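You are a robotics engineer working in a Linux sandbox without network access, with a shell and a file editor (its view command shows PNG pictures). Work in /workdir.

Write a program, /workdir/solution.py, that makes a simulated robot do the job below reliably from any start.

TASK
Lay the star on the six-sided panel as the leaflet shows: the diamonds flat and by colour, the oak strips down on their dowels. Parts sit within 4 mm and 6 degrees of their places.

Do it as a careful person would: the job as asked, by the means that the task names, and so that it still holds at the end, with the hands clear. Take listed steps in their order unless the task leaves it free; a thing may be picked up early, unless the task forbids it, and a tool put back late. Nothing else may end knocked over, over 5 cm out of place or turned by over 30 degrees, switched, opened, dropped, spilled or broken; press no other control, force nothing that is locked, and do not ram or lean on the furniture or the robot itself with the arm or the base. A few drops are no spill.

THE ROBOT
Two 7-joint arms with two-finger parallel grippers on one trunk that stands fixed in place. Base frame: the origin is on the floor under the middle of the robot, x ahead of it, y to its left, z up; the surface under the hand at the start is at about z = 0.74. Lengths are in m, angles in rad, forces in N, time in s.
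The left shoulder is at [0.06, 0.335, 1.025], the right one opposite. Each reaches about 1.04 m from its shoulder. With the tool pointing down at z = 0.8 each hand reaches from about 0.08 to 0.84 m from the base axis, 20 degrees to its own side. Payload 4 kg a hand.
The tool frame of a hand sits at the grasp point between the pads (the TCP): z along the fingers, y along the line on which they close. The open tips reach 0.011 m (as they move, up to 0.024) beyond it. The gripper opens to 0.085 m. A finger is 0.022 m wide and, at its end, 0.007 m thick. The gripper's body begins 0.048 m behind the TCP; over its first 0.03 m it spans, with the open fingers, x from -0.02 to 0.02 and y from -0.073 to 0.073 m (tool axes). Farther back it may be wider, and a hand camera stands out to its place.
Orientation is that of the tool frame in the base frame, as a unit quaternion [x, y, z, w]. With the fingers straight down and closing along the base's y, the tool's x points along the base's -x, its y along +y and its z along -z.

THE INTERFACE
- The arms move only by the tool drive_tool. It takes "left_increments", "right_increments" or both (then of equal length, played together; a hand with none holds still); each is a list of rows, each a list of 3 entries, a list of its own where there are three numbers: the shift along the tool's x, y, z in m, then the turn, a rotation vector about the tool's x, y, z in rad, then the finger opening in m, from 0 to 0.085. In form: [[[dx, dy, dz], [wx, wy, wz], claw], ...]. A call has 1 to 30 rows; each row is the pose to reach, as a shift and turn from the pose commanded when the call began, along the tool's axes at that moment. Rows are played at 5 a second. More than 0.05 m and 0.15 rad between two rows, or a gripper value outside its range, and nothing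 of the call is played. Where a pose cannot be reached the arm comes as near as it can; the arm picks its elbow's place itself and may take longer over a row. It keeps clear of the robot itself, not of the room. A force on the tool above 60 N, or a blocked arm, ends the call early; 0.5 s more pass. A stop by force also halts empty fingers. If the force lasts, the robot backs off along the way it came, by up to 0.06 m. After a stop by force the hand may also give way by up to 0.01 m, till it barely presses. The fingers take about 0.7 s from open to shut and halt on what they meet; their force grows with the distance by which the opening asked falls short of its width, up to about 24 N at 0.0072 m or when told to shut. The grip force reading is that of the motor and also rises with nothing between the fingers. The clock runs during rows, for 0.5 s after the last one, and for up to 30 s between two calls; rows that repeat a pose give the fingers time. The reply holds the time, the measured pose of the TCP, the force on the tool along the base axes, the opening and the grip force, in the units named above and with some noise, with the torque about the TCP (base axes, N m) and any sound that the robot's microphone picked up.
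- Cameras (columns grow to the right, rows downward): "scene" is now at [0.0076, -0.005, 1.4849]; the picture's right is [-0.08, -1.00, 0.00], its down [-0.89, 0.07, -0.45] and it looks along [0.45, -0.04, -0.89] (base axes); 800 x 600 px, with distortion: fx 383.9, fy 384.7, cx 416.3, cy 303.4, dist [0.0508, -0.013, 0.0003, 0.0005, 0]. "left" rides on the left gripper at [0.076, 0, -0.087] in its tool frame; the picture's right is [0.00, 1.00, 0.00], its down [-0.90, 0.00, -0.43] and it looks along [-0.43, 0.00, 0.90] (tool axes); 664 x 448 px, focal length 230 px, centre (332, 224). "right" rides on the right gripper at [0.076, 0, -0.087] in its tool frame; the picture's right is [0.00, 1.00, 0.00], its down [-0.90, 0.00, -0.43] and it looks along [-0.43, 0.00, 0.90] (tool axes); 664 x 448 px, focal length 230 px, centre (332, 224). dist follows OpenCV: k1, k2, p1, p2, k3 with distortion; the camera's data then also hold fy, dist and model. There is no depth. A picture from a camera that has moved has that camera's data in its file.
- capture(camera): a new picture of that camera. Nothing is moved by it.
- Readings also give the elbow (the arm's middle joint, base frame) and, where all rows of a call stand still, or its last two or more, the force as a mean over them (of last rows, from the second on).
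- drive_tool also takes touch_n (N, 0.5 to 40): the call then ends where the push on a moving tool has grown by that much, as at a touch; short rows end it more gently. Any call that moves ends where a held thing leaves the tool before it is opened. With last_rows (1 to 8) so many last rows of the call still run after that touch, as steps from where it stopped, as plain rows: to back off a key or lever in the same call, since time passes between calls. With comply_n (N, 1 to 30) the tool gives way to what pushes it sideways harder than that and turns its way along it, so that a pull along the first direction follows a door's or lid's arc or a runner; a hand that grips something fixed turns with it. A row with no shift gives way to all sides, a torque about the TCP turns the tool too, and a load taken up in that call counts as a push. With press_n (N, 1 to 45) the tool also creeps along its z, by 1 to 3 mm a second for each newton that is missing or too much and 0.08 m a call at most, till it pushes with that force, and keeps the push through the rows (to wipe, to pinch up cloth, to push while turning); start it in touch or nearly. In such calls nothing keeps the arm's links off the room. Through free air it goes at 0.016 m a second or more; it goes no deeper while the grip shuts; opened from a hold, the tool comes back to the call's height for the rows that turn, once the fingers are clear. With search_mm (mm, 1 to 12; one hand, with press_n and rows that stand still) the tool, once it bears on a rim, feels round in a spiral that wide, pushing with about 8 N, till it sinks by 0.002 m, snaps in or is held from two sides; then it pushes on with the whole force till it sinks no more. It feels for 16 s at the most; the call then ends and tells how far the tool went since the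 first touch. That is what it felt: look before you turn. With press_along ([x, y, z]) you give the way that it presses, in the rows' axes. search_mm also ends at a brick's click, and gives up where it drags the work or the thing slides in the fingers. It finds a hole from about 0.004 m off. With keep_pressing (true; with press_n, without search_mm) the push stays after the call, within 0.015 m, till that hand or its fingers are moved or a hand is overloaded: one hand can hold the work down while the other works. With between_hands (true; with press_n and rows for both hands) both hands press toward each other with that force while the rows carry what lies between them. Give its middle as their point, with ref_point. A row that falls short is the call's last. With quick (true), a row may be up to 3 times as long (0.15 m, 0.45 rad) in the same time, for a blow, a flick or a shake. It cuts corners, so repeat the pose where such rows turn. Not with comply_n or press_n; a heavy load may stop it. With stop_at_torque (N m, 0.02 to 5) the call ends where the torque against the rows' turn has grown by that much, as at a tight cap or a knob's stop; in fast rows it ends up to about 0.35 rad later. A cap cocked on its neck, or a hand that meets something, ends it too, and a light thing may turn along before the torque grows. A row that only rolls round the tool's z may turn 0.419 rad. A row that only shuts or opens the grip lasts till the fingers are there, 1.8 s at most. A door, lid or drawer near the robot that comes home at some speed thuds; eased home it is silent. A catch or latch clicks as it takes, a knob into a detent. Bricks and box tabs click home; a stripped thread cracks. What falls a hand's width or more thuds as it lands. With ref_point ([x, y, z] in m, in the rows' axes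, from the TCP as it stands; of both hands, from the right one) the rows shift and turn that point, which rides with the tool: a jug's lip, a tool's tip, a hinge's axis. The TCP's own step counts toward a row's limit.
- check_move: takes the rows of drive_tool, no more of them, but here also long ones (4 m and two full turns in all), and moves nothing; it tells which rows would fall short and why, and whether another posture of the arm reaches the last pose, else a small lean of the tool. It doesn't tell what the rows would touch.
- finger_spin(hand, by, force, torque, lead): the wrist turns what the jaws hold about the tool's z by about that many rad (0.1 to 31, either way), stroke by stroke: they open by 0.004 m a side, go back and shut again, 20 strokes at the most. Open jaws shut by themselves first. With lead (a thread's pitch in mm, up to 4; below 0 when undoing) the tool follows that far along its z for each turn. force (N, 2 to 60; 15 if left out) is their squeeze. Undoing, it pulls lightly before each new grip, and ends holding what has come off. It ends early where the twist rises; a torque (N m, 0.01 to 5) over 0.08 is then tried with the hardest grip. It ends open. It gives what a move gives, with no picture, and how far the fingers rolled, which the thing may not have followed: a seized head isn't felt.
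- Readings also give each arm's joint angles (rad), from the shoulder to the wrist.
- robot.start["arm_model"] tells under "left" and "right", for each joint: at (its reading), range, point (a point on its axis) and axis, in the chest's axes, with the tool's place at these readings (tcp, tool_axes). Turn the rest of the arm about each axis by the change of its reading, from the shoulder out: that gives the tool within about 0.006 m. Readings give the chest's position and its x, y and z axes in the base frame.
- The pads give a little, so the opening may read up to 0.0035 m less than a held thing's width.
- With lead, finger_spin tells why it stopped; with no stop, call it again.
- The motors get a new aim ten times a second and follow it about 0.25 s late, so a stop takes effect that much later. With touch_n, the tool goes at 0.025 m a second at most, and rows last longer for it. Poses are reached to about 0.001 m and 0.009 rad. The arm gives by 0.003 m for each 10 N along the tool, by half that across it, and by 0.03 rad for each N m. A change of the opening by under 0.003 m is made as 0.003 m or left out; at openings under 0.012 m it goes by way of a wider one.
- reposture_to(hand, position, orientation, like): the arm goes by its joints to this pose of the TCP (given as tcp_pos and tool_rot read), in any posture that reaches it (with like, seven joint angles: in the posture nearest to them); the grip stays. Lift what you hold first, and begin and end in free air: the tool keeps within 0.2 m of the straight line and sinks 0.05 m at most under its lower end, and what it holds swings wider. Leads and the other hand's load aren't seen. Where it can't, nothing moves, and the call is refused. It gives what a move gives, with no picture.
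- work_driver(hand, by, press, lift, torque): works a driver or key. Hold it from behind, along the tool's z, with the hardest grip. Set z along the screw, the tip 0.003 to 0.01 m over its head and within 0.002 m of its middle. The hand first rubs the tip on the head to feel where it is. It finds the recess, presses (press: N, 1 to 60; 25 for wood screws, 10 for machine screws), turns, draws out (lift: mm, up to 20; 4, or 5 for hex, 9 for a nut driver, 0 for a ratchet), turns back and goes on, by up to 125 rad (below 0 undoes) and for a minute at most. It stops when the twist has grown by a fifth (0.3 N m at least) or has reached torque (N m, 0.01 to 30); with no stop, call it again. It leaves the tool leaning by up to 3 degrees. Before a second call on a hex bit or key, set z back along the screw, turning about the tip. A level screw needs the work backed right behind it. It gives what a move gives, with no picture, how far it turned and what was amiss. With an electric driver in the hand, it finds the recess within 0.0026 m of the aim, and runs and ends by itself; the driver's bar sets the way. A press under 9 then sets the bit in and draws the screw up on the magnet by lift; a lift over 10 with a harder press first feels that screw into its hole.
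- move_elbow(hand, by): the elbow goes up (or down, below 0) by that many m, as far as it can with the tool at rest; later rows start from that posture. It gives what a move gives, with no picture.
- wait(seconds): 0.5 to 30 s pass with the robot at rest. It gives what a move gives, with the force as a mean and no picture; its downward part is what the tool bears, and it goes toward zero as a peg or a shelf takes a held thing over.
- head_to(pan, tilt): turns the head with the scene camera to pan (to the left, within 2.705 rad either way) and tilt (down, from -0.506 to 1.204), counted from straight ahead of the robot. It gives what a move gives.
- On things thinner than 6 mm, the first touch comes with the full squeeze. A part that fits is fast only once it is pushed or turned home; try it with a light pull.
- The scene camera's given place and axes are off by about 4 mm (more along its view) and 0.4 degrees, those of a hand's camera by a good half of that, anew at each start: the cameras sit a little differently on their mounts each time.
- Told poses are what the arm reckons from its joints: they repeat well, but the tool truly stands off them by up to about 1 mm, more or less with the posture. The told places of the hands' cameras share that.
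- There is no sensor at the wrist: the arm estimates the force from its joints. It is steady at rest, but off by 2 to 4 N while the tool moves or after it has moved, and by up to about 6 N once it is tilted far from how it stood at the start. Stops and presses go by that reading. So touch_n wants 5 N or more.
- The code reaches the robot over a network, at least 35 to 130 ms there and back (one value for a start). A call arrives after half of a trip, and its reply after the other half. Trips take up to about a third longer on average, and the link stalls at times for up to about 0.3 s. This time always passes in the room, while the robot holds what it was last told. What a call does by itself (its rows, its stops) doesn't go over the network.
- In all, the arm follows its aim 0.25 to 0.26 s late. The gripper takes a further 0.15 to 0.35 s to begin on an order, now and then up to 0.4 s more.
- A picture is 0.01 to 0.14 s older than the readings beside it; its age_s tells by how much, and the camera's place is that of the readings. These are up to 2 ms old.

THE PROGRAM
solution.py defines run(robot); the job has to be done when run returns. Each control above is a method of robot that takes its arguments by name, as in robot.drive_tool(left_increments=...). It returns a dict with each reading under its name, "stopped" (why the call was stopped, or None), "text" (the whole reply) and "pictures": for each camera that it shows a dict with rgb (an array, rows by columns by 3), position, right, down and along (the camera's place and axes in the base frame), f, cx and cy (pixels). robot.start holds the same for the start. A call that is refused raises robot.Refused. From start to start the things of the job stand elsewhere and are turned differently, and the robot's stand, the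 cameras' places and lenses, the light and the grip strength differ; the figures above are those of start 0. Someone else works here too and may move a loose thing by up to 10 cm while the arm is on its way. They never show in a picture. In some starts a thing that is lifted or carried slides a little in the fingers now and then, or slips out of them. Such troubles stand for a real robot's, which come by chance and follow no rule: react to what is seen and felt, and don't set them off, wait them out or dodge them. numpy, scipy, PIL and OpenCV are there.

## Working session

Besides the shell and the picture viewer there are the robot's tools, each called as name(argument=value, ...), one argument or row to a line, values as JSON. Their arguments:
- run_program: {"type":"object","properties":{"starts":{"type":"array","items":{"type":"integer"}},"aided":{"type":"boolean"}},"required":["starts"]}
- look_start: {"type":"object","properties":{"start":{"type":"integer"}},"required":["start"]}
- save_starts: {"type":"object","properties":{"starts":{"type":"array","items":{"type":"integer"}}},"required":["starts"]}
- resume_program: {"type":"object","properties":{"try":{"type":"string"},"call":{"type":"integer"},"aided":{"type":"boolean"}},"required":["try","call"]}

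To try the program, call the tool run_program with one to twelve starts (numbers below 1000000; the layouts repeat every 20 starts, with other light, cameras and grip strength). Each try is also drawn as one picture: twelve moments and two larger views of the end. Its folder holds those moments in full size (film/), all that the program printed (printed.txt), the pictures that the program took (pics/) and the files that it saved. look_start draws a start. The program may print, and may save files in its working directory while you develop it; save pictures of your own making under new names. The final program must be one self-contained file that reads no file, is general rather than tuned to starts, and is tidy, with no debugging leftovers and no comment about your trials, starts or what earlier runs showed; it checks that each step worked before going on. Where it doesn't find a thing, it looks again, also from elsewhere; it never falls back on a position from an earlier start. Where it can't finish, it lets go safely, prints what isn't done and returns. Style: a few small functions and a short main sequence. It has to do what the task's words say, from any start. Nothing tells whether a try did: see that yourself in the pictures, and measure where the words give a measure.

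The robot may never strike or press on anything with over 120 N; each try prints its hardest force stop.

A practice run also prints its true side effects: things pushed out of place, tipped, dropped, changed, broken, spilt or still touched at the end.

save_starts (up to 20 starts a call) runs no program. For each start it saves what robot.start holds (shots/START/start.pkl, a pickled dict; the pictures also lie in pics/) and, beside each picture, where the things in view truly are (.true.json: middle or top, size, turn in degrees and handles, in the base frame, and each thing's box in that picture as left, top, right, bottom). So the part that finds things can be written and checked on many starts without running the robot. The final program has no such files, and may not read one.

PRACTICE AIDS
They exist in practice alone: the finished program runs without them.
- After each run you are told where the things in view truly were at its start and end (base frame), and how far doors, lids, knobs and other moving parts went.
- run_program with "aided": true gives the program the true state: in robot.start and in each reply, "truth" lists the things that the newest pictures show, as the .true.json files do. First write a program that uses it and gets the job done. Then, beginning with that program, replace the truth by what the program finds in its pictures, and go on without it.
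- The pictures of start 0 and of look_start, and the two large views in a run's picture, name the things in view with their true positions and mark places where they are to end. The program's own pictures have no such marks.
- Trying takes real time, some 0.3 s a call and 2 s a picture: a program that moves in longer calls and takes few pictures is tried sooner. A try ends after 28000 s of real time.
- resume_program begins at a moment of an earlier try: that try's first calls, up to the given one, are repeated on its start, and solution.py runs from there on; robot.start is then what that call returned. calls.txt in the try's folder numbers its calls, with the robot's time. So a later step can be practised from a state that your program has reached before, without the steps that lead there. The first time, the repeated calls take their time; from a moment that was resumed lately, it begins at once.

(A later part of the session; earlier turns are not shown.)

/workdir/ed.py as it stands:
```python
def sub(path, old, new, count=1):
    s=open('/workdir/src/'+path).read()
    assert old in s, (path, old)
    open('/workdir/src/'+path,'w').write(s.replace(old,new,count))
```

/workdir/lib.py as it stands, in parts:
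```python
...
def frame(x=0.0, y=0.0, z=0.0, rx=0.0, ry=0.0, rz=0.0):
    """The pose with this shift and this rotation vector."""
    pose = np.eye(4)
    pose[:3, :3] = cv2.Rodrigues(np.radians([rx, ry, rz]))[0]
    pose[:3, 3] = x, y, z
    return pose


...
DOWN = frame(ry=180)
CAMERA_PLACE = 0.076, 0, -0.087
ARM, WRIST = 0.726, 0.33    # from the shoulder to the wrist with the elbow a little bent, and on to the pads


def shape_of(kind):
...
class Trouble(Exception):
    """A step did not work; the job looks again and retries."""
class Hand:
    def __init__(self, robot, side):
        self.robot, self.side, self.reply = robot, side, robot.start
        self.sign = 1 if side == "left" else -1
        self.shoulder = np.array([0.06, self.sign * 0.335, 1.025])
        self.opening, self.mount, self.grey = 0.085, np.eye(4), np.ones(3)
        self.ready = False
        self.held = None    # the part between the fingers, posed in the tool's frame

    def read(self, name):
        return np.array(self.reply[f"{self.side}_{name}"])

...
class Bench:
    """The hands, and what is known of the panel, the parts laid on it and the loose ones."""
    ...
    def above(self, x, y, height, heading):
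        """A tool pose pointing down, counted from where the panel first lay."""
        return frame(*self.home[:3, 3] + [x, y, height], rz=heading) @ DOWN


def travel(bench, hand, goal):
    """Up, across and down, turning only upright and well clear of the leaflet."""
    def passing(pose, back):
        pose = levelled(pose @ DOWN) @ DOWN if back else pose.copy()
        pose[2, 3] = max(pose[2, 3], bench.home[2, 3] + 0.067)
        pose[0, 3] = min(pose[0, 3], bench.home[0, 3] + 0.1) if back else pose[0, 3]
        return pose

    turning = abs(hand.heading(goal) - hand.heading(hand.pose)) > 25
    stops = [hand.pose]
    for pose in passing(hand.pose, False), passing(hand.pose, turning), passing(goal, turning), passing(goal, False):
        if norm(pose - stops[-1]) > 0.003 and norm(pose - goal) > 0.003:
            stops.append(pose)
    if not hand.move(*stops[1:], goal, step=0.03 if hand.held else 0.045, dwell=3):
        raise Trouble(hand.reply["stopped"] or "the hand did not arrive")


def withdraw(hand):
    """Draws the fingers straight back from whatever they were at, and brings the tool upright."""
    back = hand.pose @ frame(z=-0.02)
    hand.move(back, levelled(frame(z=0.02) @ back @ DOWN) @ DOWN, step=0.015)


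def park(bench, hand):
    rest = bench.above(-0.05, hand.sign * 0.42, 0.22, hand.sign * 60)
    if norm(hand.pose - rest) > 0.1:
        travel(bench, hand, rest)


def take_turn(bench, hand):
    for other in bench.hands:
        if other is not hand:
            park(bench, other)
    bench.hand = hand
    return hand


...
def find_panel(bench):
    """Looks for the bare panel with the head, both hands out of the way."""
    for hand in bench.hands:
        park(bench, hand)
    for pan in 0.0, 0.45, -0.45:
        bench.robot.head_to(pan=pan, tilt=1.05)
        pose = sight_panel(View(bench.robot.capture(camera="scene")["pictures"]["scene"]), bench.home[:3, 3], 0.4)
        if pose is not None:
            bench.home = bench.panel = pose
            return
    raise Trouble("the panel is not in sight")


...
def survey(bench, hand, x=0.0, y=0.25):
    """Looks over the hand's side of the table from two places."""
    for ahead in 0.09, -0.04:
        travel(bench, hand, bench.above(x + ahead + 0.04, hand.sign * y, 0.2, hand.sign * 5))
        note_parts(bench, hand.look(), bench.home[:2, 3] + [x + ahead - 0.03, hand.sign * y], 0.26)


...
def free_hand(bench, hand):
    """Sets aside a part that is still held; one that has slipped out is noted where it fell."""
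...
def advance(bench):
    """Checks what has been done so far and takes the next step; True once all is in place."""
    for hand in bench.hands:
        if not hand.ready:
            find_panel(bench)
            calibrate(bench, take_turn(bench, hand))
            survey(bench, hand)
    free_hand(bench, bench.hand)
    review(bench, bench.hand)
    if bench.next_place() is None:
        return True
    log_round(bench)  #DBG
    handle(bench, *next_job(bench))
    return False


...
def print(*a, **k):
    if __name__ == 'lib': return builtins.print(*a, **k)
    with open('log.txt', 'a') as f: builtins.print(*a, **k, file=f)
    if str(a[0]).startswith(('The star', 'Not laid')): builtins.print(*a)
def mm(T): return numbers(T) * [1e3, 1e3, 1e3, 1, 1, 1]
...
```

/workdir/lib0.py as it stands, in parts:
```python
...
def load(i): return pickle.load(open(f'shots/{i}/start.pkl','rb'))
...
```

```bash
cd /workdir; for s in 31 33 35 38 39; do echo == $s; head -22 runs/021_start$s/log.txt | cut -c1-200; done; grep -h "panel score" runs/02[01]_*/{log,printed}.txt 2>/dev/null | cut -c13-17 | sort -n | tr '\n' ' '
```

```text
== 31
panel score 0.76700306
  view 0 left 16.0
  view 1 left 27.3
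  view 2 left 31.9
calibrated left [ 486.01 -127.2   760.6    -0.     -0.      0.19] [-1.59  1.94 -3.   -0.01 -0.14  0.  ] 0.9462983733143177
grey [93.32 95.91 97.36]
  view 3 left 34.6
   spot oak 0.79 [616.01 226.8  754.6  -90.  ]
   spot oak 0.74 [572.01 156.8  754.6  -90.  ]
   spot cream 0.73 [490.01  66.8  754.6    5.  ]
   spot cream 0.72 [490.01 160.8  754.6    0.  ]
   spot blue 0.68 [506.01 288.8  754.6  -70.  ]
   spot oak 0.54 [662.01  36.8  754.6   85.  ]
  view 4 left 41.2
   spot orange 0.72 [386.01 160.8  754.6    0.  ]
   spot cream 0.7 [366.01 274.8  754.6   45.  ]
panel score 0.77684903
   SHORT right 52.3 [ 444.2  -475.9   960.9    -0.25   -0.25  -86.35] [173.09  18.64  42.22   0.16   0.3   59.32] [-1.3  1.7 -1. ] [ 0.38  1.31  2.15  1.78 -1.15  2.05 -3.07] 0.0 FELL SHORT
Looking again: the hand did not arrive
panel score 0.7680401
   SHORT right 57.6 [ 445.2  -477.4   960.3     0.13    0.13  -86.03] [172.78  19.03  43.3   -0.08  -0.15  59.62] [ 0.   0.5 -0.8] [ 0.37  1.3   2.14  1.77 -1.15  2.05 -3.06] 0.0 FELL SHORT
Looking again: the hand did not arrive
== 33
panel score 0.7949913
  view 0 left 15.7
  view 1 left 26.9
  view 2 left 31.2
calibrated left [ 484.81 -127.72  760.6     0.      0.      0.22] [1.51 0.95 4.   0.07 0.23 0.08] 0.9465513165312872
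grey [79.58 78.03 73.99]
  view 3 left 33.9
   spot oak 0.72 [570.81 156.28 754.6  -90.  ]
   spot cream 0.7 [488.81  66.28 754.6    5.  ]
   spot blue 0.68 [530.81 258.28 754.6   -5.  ]
   spot oak 0.68 [616.81  86.28 754.6  -90.  ]
   spot cream 0.44 [462.81 172.28 754.6   10.  ]
   spot oak 0.36 [654.81 302.28 754.6  -40.  ]
  view 4 left 40.5
   spot orange 0.75 [356.81 162.28 754.6   45.  ]
   spot cream 0.69 [340.81 268.28 754.6   30.  ]
   spot orange 0.46 [346.81  46.28 754.6    0.  ]
panel score 0.81332135
   SHORT right 51.0 [ 440.7  -473.8   960.2    -0.13   -0.13  -86.6 ] [361.01  32.95  88.58   0.17   0.1  123.4 ] [0.4 0.2 1.3] [ 0.38  1.31  2.15  1.79 -1.14  2.05 -3.06] 0.0 FELL SHORT
Looking again: the hand did not arrive
panel score 0.7969716
   SHORT right 56.3 [ 439.   -472.7   959.8    -0.25   -0.25  -86.76] [161.67  16.47  38.65   0.15   0.3   55.74] [-1.9  1.9  0. ] [ 0.39  1.31  2.16  1.8  -1.14  2.05 -3.06] 0.0 FELL SHORT
== 35
panel score 0.74456346
   SHORT left 8.6 [500.6  400.7  974.2   -0.12  -0.36  67.98] [167.12 -68.4   54.71  -0.39   0.   -74.52] [0.3 0.6 3. ] [ 0.55  1.27  2.1   1.64 -1.2   2.05 -3.06] 0.0 FELL SHORT
Looking again: the hand did not arrive
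panel score 0.75554353
   SHORT left 13.3 [487.4  451.2  967.7    0.25  -0.37  75.46] [198.13 -59.29  49.33  -0.28   0.34 -70.21] [ 1.3  0.9 -0.1] [ 0.43  1.29  2.11  1.66 -1.2   2.05 -3.06] 0.0 FELL SHORT
Looking again: the hand did not arrive
panel score 0.7392613
   SHORT left 18.1 [486.5  451.6  968.2    0.    -0.37  75.3 ] [188.55 -56.7   48.06  -0.34   0.12 -67.25] [1.4 0.7 1.8] [ 0.43  1.29  2.1   1.66 -1.2   2.05 -3.06] 0.0 FELL SHORT
Looking again: the hand did not arrive
panel score 0.7456334
   SHORT left 22.7 [486.4  451.6  967.3    0.37  -0.49  75.62] [197.79 -59.33  48.15  -0.36   0.49 -70.03] [ 1.  -1.6  2.7] [ 0.44  1.29  2.11  1.66 -1.2   2.04 -3.06] 0.0 FELL SHORT
Looking again: the hand did not arrive
panel score 0.75575554
   SHORT left 27.5 [487.6  452.6  968.2    0.37  -0.12  75.05] [189.37 -58.23  47.28   0.     0.38 -67.57] [-0.1  0.4  1.3] [ 0.43  1.29  2.1   1.65 -1.2   2.05 -3.06] 0.0 FELL SHORT
Looking again: the hand did not arrive
panel score 0.7378951
   SHORT left 32.1 [487.   451.8  968.8    0.49  -0.25  75.21] [198.03 -59.66  49.57  -0.09   0.54 -70.46] [0.9 0.4 1.7] [ 0.43  1.29  2.11  1.66 -1.2   2.05 -3.06] 0.0 FELL SHORT
Looking again: the hand did not arrive
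panel score 0.7452713
   SHORT left 36.9 [486.5  452.7  968.3    0.25  -0.    75.37] [188.78 -57.49  48.2    0.08   0.23 -67.13] [ 1.5 -1.8  1.3] [ 0.43  1.29  2.1   1.65 -1.2   2.05 -3.06] 0.0 FELL SHORT
Looking again: the hand did not arrive
panel score 0.7561342
== 38
panel score 0.84300655
  view 0 left 16.0
  view 1 left 27.7
  view 2 left 32.3
calibrated left [ 484.89 -128.25  760.9    -0.     -0.     -0.12] [ 1.26  1.59  6.16  0.29  0.02 -0.01] 0.9850383781354497
grey [93.82 88.14 82.86]
  view 3 left 35.1
   spot oak 0.7 [572.89 155.75 754.9  -90.  ]
   spot cream 0.65 [486.89 147.75 754.9  -90.  ]
   spot blue 0.64 [486.89 271.75 754.9  -45.  ]
   spot cream 0.61 [488.89  65.75 754.9    5.  ]
   spot oak 0.55 [630.89  45.75 754.9   85.  ]
   spot oak 0.4 [610.89 263.75 754.9  -15.  ]
  view 4 left 42.0
   spot orange 0.73 [362.89 161.75 754.9   15.  ]
   spot cream 0.67 [384.89 257.75 754.9    0.  ]
   spot orange 0.36 [342.89  29.75 754.9    0.  ]
panel score 0.8323302
   SHORT right 52.8 [ 437.7  -469.3   960.6    -0.38   -0.25  -87.  ] [170.84  14.63  41.25   0.12   0.41  58.67] [1.5 0.6 0.2] [ 0.4   1.31  2.16  1.8  -1.13  2.05 -3.06] 0.0 FELL SHORT
Looking again: the hand did not arrive
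panel score 0.8349631
   SHORT right 58.2 [ 436.4  -470.6   960.9    -0.51   -0.25  -87.24] [171.56  15.75  41.5    0.09   0.53  58.43] [ 0.5 -0.5  0. ] [ 0.4   1.31  2.16  1.8  -1.13  2.05 -3.06] 0.0 FELL SHORT
== 39
panel score 0.8576462
   SHORT left 8.5 [496.4  396.9  973.2    0.12   0.12  68.24] [ 389.16 -103.93  103.12    0.11    0.18 -141.76] [ 1.1  0.1 -0.3] [ 0.56  1.27  2.1   1.65 -1.19  2.05 -3.06] 0.0084 FELL SHORT
Looking again: the hand did not arrive
panel score 0.84842044
   SHORT left 12.8 [434.   381.9  966.2    0.    -0.37  78.72] [182.83 -43.06  46.24  -0.34   0.12 -63.86] [-0.4  2.2 -1.4] [ 0.63  1.29  2.2   1.87 -1.07  2.05 -3.06] 0.0 FELL SHORT
Looking again: the hand did not arrive
panel score 0.84051573
   SHORT left 17.1 [433.4  381.2  965.9    0.25  -0.12  78.39] [190.27 -45.9   48.11   0.01   0.26 -67.36] [-1.3  2.3  1.2] [ 0.64  1.29  2.2   1.87 -1.07  2.05 -3.06] 0.0 FELL SHORT
Looking again: the hand did not arrive
panel score 0.85953796
   SHORT left 21.5 [431.6  382.9  964.7    0.12   0.12  78.97] [182.09 -44.48  45.26   0.15   0.08 -63.65] [0.2 1.2 0.3] [ 0.63  1.29  2.2   1.87 -1.06  2.05 -3.06] 0.0 FELL SHORT
Looking again: the hand did not arrive
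panel score 0.84921014
   SHORT left 26.1 [433.5  382.4  965.7   -0.25  -0.25  78.8 ] [183.17 -43.39  46.12  -0.31  -0.15 -63.74] [-0.1  0.6 -0.2] [ 0.63  1.29  2.2   1.87 -1.07  2.05 -3.06] 0.0 FELL SHORT
Looking again: the hand did not arrive
panel score 0.839643
   SHORT left 30.5 [433.5  381.3  966.     0.     0.12  78.39] [180.88 -43.85  46.41   0.11  -0.04 -64.11] [ 0.1  1.  -0.7] [ 0.63  1.29  2.2   1.87 -1.06  2.05 -3.06] 0.0 FELL SHORT
Looking again: the hand did not arrive
panel score 0.8586325
   SHORT left 35.0 [431.8  382.6  966.    -0.12  -0.25  79.13] [182.12 -43.27  46.17  -0.27  -0.04 -63.42] [0.1 1.6 0.4] [ 0.63  1.29  2.21  1.88 -1.07  2.05 -3.06] 0.0 FELL SHORT
Looking again: the hand did not arrive
panel score 0.84827447
0.737 0.737 0.738 0.739 0.744 0.745 0.745 0.746 0.754 0.755 0.755 0.756 0.760 0.763 0.764 0.767 0.767 0.768 0.769 0.771 0.772 0.772 0.773 0.775 0.776 0.776 0.777 0.781 0.781 0.782 0.783 0.783 0.784 0.788 0.792 0.793 0.793 0.794 0.794 0.794 0.794 0.795 0.795 0.795 0.795 0.796 0.796 0.797 0.802 0.804 0.808 0.810 0.811 0.811 0.813 0.815 0.824 0.827 0.831 0.831 0.831 0.832 0.832 0.833 0.833 0.834 0.834 0.834 0.835 0.835 0.835 0.835 0.837 0.838 0.838 0.839 0.840 0.840 0.840 0.841 0.842 0.843 0.846 0.848 0.848 0.848 0.849 0.857 0.858 0.858 0.858 0.859 0.873 
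```

```bash
cd /workdir; python3 - <<'E'
import pickle, numpy as np
np.set_printoptions(precision=2,suppress=True,linewidth=200)
for n in range(20):
    s=pickle.load(open(f'shots/{n}/start.pkl','rb'))
    print(n,*[f"{np.array(s[h+'_tcp_pos'])} {np.array(s[h+'_joint angles'])} el {np.array(s[h+'_elbow'])} |" for h in ('left','right')])
print([(j['range']) for j in s['arm_model']['left']['joints']] if 'joints' in s['arm_model']['left'] else s['arm_model']['left'])
E
head -12 runs/021_start35/calls.txt | cut -c1-200
```

```text
0 [0.44 0.12 1.05] [ 0.08  0.37 -0.61  1.45  0.21  1.39  2.45] el [0.21 0.33 1.42] | [ 0.5  -0.32  1.  ] [-0.74  0.81 -1.5   1.54  0.81  1.54  2.38] el [ 0.27 -0.54  1.32] |
1 [0.46 0.29 1.04] [-0.61  0.4  -1.01  1.59  0.35  1.34  2.69] el [0.18 0.43 1.42] | [ 0.45 -0.1   1.09] [ 0.29  0.37 -0.38  1.3   0.14  1.5   2.48] el [ 0.21 -0.29  1.42] |
2 [0.53 0.12 1.01] [ 0.1   0.58 -0.57  1.26  0.31  1.38  2.48] el [0.29 0.31 1.38] | [ 0.48 -0.25  0.99] [-0.47  0.53 -1.01  1.6   0.46  1.27  2.52] el [ 0.24 -0.43  1.39] |
3 [0.48 0.26 1.02] [-0.57  0.54 -1.16  1.58  0.5   1.36  2.5 ] el [0.23 0.45 1.39] | [ 0.44 -0.14  1.06] [-0.03  0.36 -0.72  1.46  0.24  1.41  2.44] el [ 0.2  -0.34  1.42] |
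4 [0.53 0.1  1.  ] [ 0.18  0.61 -0.51  1.23  0.29  1.37  2.47] el [0.3  0.29 1.37] | [ 0.44 -0.32  1.08] [-0.9   0.58 -1.56  1.54  0.58  1.59  2.5 ] el [ 0.19 -0.51  1.38] |
5 [0.44 0.32 1.09] [-0.9   0.6  -1.6   1.52  0.61  1.62  2.47] el [0.2  0.52 1.38] | [ 0.51 -0.18  1.  ] [-0.16  0.56 -0.81  1.43  0.41  1.32  2.47] el [ 0.28 -0.37  1.38] |
6 [0.52 0.15 1.02] [ 0.04  0.54 -0.58  1.3   0.29  1.39  2.54] el [0.27 0.33 1.39] | [ 0.49 -0.23  1.02] [-0.45  0.56 -1.09  1.5   0.5   1.38  2.46] el [ 0.25 -0.43  1.38] |
7 [0.52 0.17 1.03] [-0.04  0.52 -0.64  1.34  0.3   1.38  2.55] el [0.26 0.34 1.39] | [ 0.48 -0.26  1.06] [-0.6   0.55 -1.27  1.46  0.52  1.51  2.49] el [ 0.23 -0.46  1.39] |
8 [0.48 0.36 1.07] [ 0.69  0.42  1.16  1.48 -0.38  1.49 -2.67] el [0.2  0.23 1.41] | [ 0.52 -0.17  1.02] [-0.12  0.56 -0.8   1.34  0.4   1.41  2.47] el [ 0.28 -0.36  1.38] |
9 [0.49 0.24 1.02] [-0.22  0.39 -0.61  1.53  0.23  1.29  2.73] el [0.21 0.37 1.42] | [ 0.49 -0.23  1.01] [-0.43  0.59 -1.1   1.51  0.53  1.37  2.43] el [ 0.26 -0.43  1.38] |
10 [0.46 0.04 0.99] [ 0.42  0.51 -0.35  1.38  0.18  1.28  2.36] el [0.25 0.25 1.39] | [ 0.45 -0.3   1.04] [-0.81  0.66 -1.53  1.6   0.66  1.52  2.4 ] el [ 0.23 -0.52  1.36] |
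11 [0.46 0.06 0.99] [ 0.35  0.48 -0.38  1.46  0.18  1.23  2.38] el [0.24 0.27 1.4 ] | [ 0.46 -0.29  1.06] [-0.77  0.61 -1.48  1.54  0.61  1.54  2.43] el [ 0.22 -0.5   1.37] |
12 [0.54 0.3  1.01] [-0.59  0.77 -1.31  1.37  0.74  1.54  2.49] el [0.29 0.5  1.33] | [ 0.52 -0.15  1.01] [-0.04  0.57 -0.71  1.34  0.37  1.36  2.48] el [ 0.28 -0.34  1.38] |
13 [0.45 0.09 1.09] [ 0.3   0.38 -0.38  1.28  0.14  1.51  2.47] el [0.21 0.29 1.42] | [ 0.51 -0.44  1.01] [ 0.36  0.51  0.95  1.51 -0.41  1.34 -2.52] el [ 0.26 -0.26  1.39] |
14 [0.51 0.2  1.02] [-0.23  0.53 -0.86  1.41  0.4   1.38  2.51] el [0.26 0.39 1.39] | [ 0.44 -0.12  1.08] [ 0.17  0.33 -0.46  1.38  0.15  1.46  2.51] el [ 0.19 -0.31  1.42] |
15 [0.48 0.26 1.05] [-0.54  0.46 -1.07  1.5   0.41  1.42  2.59] el [0.21 0.43 1.4 ] | [ 0.52 -0.16  0.99] [-0.07  0.57 -0.72  1.4   0.38  1.31  2.48] el [ 0.28 -0.35  1.38] |
16 [0.44 0.13 1.05] [ 0.15  0.35 -0.48  1.46  0.16  1.37  2.5 ] el [0.2  0.32 1.42] | [ 0.48 -0.25  1.02] [-0.55  0.58 -1.21  1.55  0.55  1.39  2.44] el [ 0.25 -0.46  1.38] |
17 [0.44 0.12 1.08] [ 0.12  0.35 -0.54  1.39  0.18  1.46  2.48] el [0.2  0.32 1.42] | [ 0.48 -0.25  1.03] [-0.55  0.58 -1.21  1.53  0.54  1.41  2.44] el [ 0.25 -0.46  1.38] |
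18 [0.53 0.14 1.  ] [ 0.02  0.58 -0.66  1.32  0.35  1.35  2.47] el [0.29 0.33 1.38] | [ 0.42 -0.34  1.09] [ 2.05 -0.65  1.34  1.61  0.64  1.68  2.45] el [ 0.19 -0.55  1.36] |
19 [0.49 0.23 1.05] [-0.23  0.41 -0.68  1.44  0.26  1.38  2.69] el [0.22 0.37 1.41] | [ 0.52 -0.16  1.03] [-0.06  0.54 -0.71  1.3   0.34  1.42  2.51] el [ 0.27 -0.35  1.39] |
{'at': [-0.23091, 0.40579, -0.67806, 1.44042, 0.25464, 1.3844, 2.68676], 'range': [[-3.05433, 3.05433], [-2.19911, 2.19911], [-3.05433, 3.05433], [0.03491, 2.53073], [-3.05433, 3.05433], [-2.04204, 2.04204], [-3.05433, 3.05433]], 'point': [[0.06, 0.33, -0.1284], [0.0588, 0.3352, 0.0], [0.1381, 0.3604, 0.1933], [0.2165, 0.3738, 0.3882], [0.3981, 0.2782, 0.3511], [0.4916, 0.2323, 0.3315], [0.4915, 0.2322, 0.164]], 'axis': [[0.0, 0.0, -1.0], [-0.2289, 0.9735, 0.0], [0.3842, 0.0903, 0.9188], [0.3828, 0.89, -0.2476], [0.8829, -0.4313, -0.1853], [0.4389, 0.8985, 0.0], [0.0, -0.0001, -1.0]], 'slides': [False, False, False, False, False, False, False], 'tcp': [0.4915, 0.2322, 0.022], 'tool_axes': [[-1.0, -0.0005, 0.0], [-0.0005, 1.0, -0.0001], [0.0, -0.0001, -1.0]]}
1 2.8 s drive_tool
2 5.8 s drive_tool
3 7.0 s head_to
4 7.1 s capture
5 8.6 s drive_tool
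6 10.4 s drive_tool
7 11.5 s head_to
8 11.6 s capture
9 13.3 s drive_tool
10 15.2 s drive_tool
11 16.2 s head_to
12 16.3 s capture
```

View /workdir/runs/021_start35/film.png

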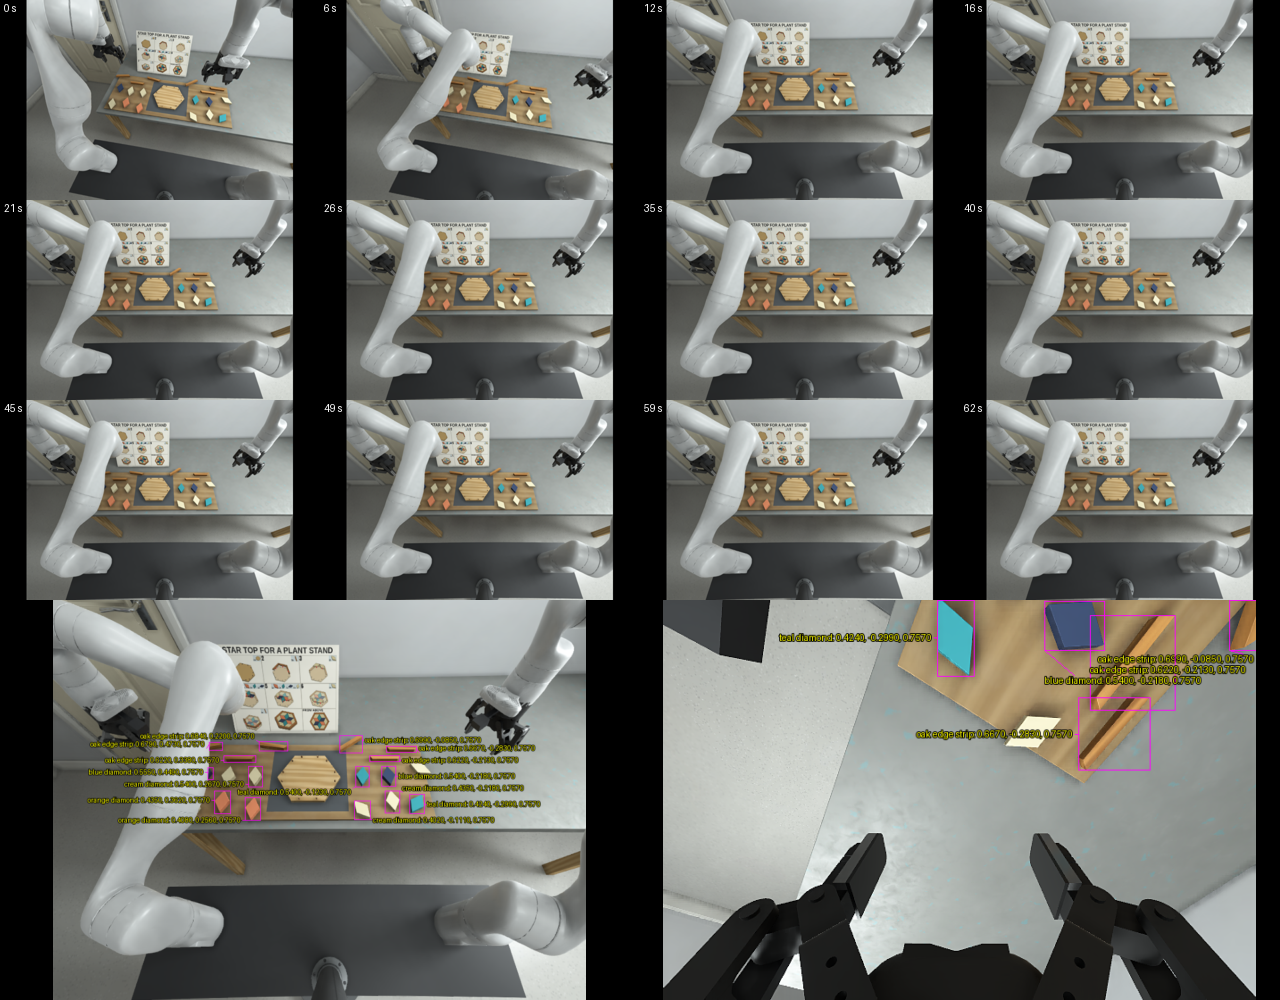

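```bash
cd /workdir; python3 - <<'E'
from ed import sub
sub('d_hand.py','''        self.ready = False
''','''        self.ready = False      # whether its camera has been calibrated
        self.cramped = True     # whether the arm may be in a posture that hinders it
''')
sub('d_hand.py',"        self.held = None    # the part","        self.held = None        # the part")
sub('e_bench.py','''dwell=3):
        raise Trouble(hand.reply["stopped"] or "the hand did not arrive")
''','''dwell=3):
        hand.cramped = not hand.reply["stopped"]
        raise Trouble(hand.reply["stopped"] or "the hand did not arrive")


def unwind(bench, hand):
    """Takes the hand into free air and has the arm go into its working posture."""
    free = frame(0.42, hand.sign * 0.36, 1.05)
    with suppress(Trouble):
        travel(bench, hand, free @ frame(rz=hand.heading(hand.pose)) @ DOWN)
    hand.cramped = False
    turn = Rotation.from_matrix((frame(rz=hand.sign * 60) @ DOWN)[:3, :3])
    hand.reply = bench.robot.reposture_to(hand=hand.side, position=free[:3, 3].tolist(),
                                          orientation=turn.as_quat().tolist(), like=POSTURE)
    print('unwound', hand.side, hand.reply['time_s'], mm(hand.pose @ DOWN), hand.read('joint angles'), hand.read('elbow'))  #DBG
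''')
sub('a_geom.py','''and on to the pads
''','''and on to the pads
POSTURE = [-0.3, 0.4, -0.4, 1.7, 0.2, 1.1, 2.0]    # joint angles with the elbow up and the wrist free to turn
''')
sub('g_main.py','''    for hand in bench.hands:
        if not hand.ready:''','''    free_hand(bench, bench.hand)
    for hand in bench.hands:
        if hand.cramped:
            unwind(bench, hand)
    for hand in bench.hands:
        if not hand.ready:''')
sub('g_main.py','''            survey(bench, hand)
    free_hand(bench, bench.hand)
''','''            survey(bench, hand)
''')
E
sh build.sh; cat > exp3.py <<'E'

def run(robot):
    bench = Bench(robot)
    for hand in bench.hands:
        print('start', hand.side, hand.read('tcp_pos'), hand.read('joint angles'))
        try:
            unwind(bench, hand)
        except robot.Refused as e:
            print('REFUSED', e)
    find_panel(bench)
    for hand in bench.hands:
        print('parked', hand.read('joint angles'))
        take_turn(bench, hand)
        for heading in 210, -10:
            travel(bench, hand, bench.above(0, 0, 0.11, hand.sign * heading))
            print(heading, hand.read('joint angles'))
E
cat lib.py exp3.py > solution.py
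```

```text
(no output)
```

run_program(
  starts=[18,35,31,13],
)

```text
start 18: the program ran to its end; ended at 54 s after 18 calls; force stops 0; side effects: none; picture: runs/022_start18/film.png
truly, at the start (base frame, m): oak edge strip middle [0.661, -0.318, 0.755], turned 126.0 degrees; oak edge strip middle [0.632, 0.048, 0.757], turned 89.0 degrees; oak edge strip middle [0.649, -0.467, 0.757], turned -50.0 degrees; oak edge strip middle [0.614, 0.261, 0.757], turned 166.0 degrees; oak edge strip middle [0.572, -0.413, 0.757], turned -90.0 degrees; oak edge strip middle [0.572, 0.157, 0.757], turned -90.0 degrees; teal diamond middle [0.49, -0.323, 0.757], turned -6.0 degrees; orange diamond middle [0.363, 0.161, 0.757], turned 17.0 degrees; blue diamond middle [0.486, 0.273, 0.757], turned -45.0 degrees; teal diamond middle [0.384, -0.555, 0.757], turned -120.0 degrees; orange diamond middle [0.342, 0.03, 0.757], turned 2.0 degrees; blue diamond middle [0.49, -0.418, 0.757], turned 3.0 degrees; cream diamond middle [0.394, -0.315, 0.757], turned -95.0 degrees; cream diamond middle [0.385, -0.418, 0.757], turned 4.0 degrees; cream diamond middle [0.385, 0.257, 0.757], turned -2.0 degrees; cream diamond middle [0.49, 0.067, 0.757], turned 5.0 degrees
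truly, at the end (base frame, m): oak edge strip middle [0.661, -0.318, 0.755], turned 126.0 degrees; oak edge strip middle [0.632, 0.048, 0.757], turned 89.0 degrees; oak edge strip middle [0.649, -0.467, 0.757], turned -50.0 degrees; oak edge strip middle [0.614, 0.261, 0.757], turned 166.0 degrees; oak edge strip middle [0.572, -0.413, 0.757], turned -90.0 degrees; oak edge strip middle [0.572, 0.157, 0.757], turned -90.0 degrees; teal diamond middle [0.49, -0.323, 0.757], turned -6.0 degrees; orange diamond middle [0.363, 0.161, 0.757], turned 17.0 degrees; blue diamond middle [0.486, 0.273, 0.757], turned -45.0 degrees; teal diamond middle [0.384, -0.555, 0.757], turned -120.0 degrees; orange diamond middle [0.342, 0.03, 0.757], turned 2.0 degrees; blue diamond middle [0.49, -0.418, 0.757], turned 3.0 degrees; cream diamond middle [0.394, -0.315, 0.757], turned -95.0 degrees; cream diamond middle [0.385, -0.418, 0.757], turned 4.0 degrees; cream diamond middle [0.385, 0.257, 0.757], turned -2.0 degrees; cream diamond middle [0.49, 0.067, 0.757], turned 5.0 degrees

start 35: the program ran to its end; ended at 59 s after 17 calls; force stops 0; side effects: none; picture: runs/022_start35/film.png
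truly, at the start (base frame, m): oak edge strip middle [0.699, -0.085, 0.757], turned 128.0 degrees; oak edge strip middle [0.684, 0.22, 0.757], turned -100.0 degrees; oak edge strip middle [0.667, -0.283, 0.757], turned -90.0 degrees; oak edge strip middle [0.679, 0.473, 0.757], turned 102.0 degrees; oak edge strip middle [0.622, -0.213, 0.757], turned -90.0 degrees; oak edge strip middle [0.622, 0.338, 0.757], turned -89.0 degrees; teal diamond middle [0.54, -0.123, 0.757], turned -6.0 degrees; orange diamond middle [0.435, 0.362, 0.757], turned 1.0 degrees; blue diamond middle [0.555, 0.449, 0.757], turned 7.0 degrees; teal diamond middle [0.424, -0.299, 0.757], turned 146.0 degrees; orange diamond middle [0.408, 0.256, 0.757], turned 179.0 degrees; blue diamond middle [0.54, -0.218, 0.757], turned 3.0 degrees; cream diamond middle [0.402, -0.111, 0.757], turned -142.0 degrees; cream diamond middle [0.435, -0.218, 0.757], turned 4.0 degrees; cream diamond middle [0.41, 0.455, 0.757], turned 10.0 degrees; cream diamond middle [0.54, 0.267, 0.757], turned 5.0 degrees
truly, at the end (base frame, m): oak edge strip middle [0.699, -0.085, 0.757], turned 128.0 degrees; oak edge strip middle [0.684, 0.22, 0.757], turned -100.0 degrees; oak edge strip middle [0.667, -0.283, 0.757], turned -90.0 degrees; oak edge strip middle [0.679, 0.473, 0.757], turned 102.0 degrees; oak edge strip middle [0.622, -0.213, 0.757], turned -90.0 degrees; oak edge strip middle [0.622, 0.338, 0.757], turned -89.0 degrees; teal diamond middle [0.54, -0.123, 0.757], turned -6.0 degrees; orange diamond middle [0.435, 0.362, 0.757], turned 1.0 degrees; blue diamond middle [0.555, 0.449, 0.757], turned 7.0 degrees; teal diamond middle [0.424, -0.299, 0.757], turned 146.0 degrees; orange diamond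 middle [0.408, 0.256, 0.757], turned 179.0 degrees; blue diamond middle [0.54, -0.218, 0.757], turned 3.0 degrees; cream diamond middle [0.402, -0.111, 0.757], turned -142.0 degrees; cream diamond middle [0.435, -0.218, 0.757], turned 4.0 degrees; cream diamond middle [0.41, 0.455, 0.757], turned 10.0 degrees; cream diamond middle [0.54, 0.267, 0.757], turned 5.0 degrees

start 31: the program ran to its end; ended at 62 s after 18 calls; force stops 0; side effects: none; picture: runs/022_start31/film.png
truly, at the start (base frame, m): oak edge strip middle [0.617, -0.343, 0.757], turned -90.0 degrees; oak edge strip middle [0.667, 0.036, 0.748], turned 88.0 degrees; oak edge strip middle [0.663, -0.482, 0.755], turned -179.0 degrees; oak edge strip middle [0.617, 0.227, 0.757], turned -90.0 degrees; oak edge strip middle [0.572, -0.413, 0.757], turned -90.0 degrees; oak edge strip middle [0.572, 0.157, 0.757], turned -90.0 degrees; teal diamond middle [0.523, -0.303, 0.757], turned -160.0 degrees; orange diamond middle [0.385, 0.162, 0.757], turned 1.0 degrees; blue diamond middle [0.506, 0.29, 0.757], turned 111.0 degrees; teal diamond middle [0.379, -0.555, 0.757], turned -86.0 degrees; orange diamond middle [0.313, 0.017, 0.755], turned -92.0 degrees; blue diamond middle [0.49, -0.418, 0.757], turned 3.0 degrees; cream diamond middle [0.348, -0.306, 0.757], turned -68.0 degrees; cream diamond middle [0.342, -0.419, 0.757], turned -112.0 degrees; cream diamond middle [0.365, 0.274, 0.757], turned -134.0 degrees; cream diamond middle [0.49, 0.067, 0.757], turned 5.0 degrees
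truly, at the end (base frame, m): oak edge strip middle [0.617, -0.343, 0.757], turned -90.0 degrees; oak edge strip middle [0.667, 0.036, 0.748], turned 88.0 degrees; oak edge strip middle [0.663, -0.482, 0.755], turned -179.0 degrees; oak edge strip middle [0.617, 0.227, 0.757], turned -90.0 degrees; oak edge strip middle [0.572, -0.413, 0.757], turned -90.0 degrees; oak edge strip middle [0.572, 0.157, 0.757], turned -90.0 degrees; teal diamond middle [0.523, -0.303, 0.757], turned -160.0 degrees; orange diamond middle [0.385, 0.162, 0.757], turned 1.0 degrees; blue diamond middle [0.506, 0.29, 0.757], turned 111.0 degrees; teal diamond middle [0.379, -0.555, 0.757], turned -86.0 degrees; orange diamond middle [0.313, 0.017, 0.755], turned -92.0 degrees; blue diamond middle [0.49, -0.418, 0.757], turned 3.0 degrees; cream diamond middle [0.348, -0.306, 0.757], turned -68.0 degrees; cream diamond middle [0.342, -0.419, 0.757], turned -112.0 degrees; cream diamond middle [0.365, 0.274, 0.757], turned -134.0 degrees; cream diamond middle [0.49, 0.067, 0.757], turned 5.0 degrees

start 13: the program ran to its end; ended at 61 s after 18 calls; force stops 0; side effects: none; picture: runs/022_start13/film.png
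truly, at the start (base frame, m): oak edge strip middle [0.62, -0.269, 0.757], turned -103.0 degrees; oak edge strip middle [0.617, 0.087, 0.757], turned -90.0 degrees; oak edge strip middle [0.617, -0.483, 0.757], turned -90.0 degrees; oak edge strip middle [0.66, 0.307, 0.748], turned 139.0 degrees; oak edge strip middle [0.576, -0.397, 0.757], turned -99.0 degrees; oak edge strip middle [0.572, 0.157, 0.757], turned -90.0 degrees; teal diamond middle [0.49, -0.323, 0.757], turned -6.0 degrees; orange diamond middle [0.358, 0.164, 0.757], turned -134.0 degrees; blue diamond middle [0.532, 0.26, 0.757], turned -7.0 degrees; teal diamond middle [0.357, -0.514, 0.757], turned 146.0 degrees; orange diamond middle [0.346, 0.046, 0.757], turned 0.0 degrees; blue diamond middle [0.493, -0.433, 0.757], turned 32.0 degrees; cream diamond middle [0.332, -0.301, 0.757], turned 139.0 degrees; cream diamond middle [0.385, -0.418, 0.757], turned 4.0 degrees; cream diamond middle [0.343, 0.268, 0.757], turned -150.0 degrees; cream diamond middle [0.49, 0.067, 0.757], turned 5.0 degrees
truly, at the end (base frame, m): oak edge strip middle [0.62, -0.269, 0.757], turned -103.0 degrees; oak edge strip middle [0.617, 0.087, 0.757], turned -90.0 degrees; oak edge strip middle [0.617, -0.483, 0.757], turned -90.0 degrees; oak edge strip middle [0.66, 0.307, 0.748], turned 139.0 degrees; oak edge strip middle [0.576, -0.397, 0.757], turned -99.0 degrees; oak edge strip middle [0.572, 0.157, 0.757], turned -90.0 degrees; teal diamond middle [0.49, -0.323, 0.757], turned -6.0 degrees; orange diamond middle [0.358, 0.164, 0.757], turned -134.0 degrees; blue diamond middle [0.532, 0.26, 0.757], turned -7.0 degrees; teal diamond middle [0.357, -0.514, 0.757], turned 146.0 degrees; orange diamond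 middle [0.346, 0.046, 0.757], turned 0.0 degrees; blue diamond middle [0.493, -0.433, 0.757], turned 32.0 degrees; cream diamond middle [0.332, -0.301, 0.757], turned 139.0 degrees; cream diamond middle [0.385, -0.418, 0.757], turned 4.0 degrees; cream diamond middle [0.343, 0.268, 0.757], turned -150.0 degrees; cream diamond middle [0.49, 0.067, 0.757], turned 5.0 degrees
```

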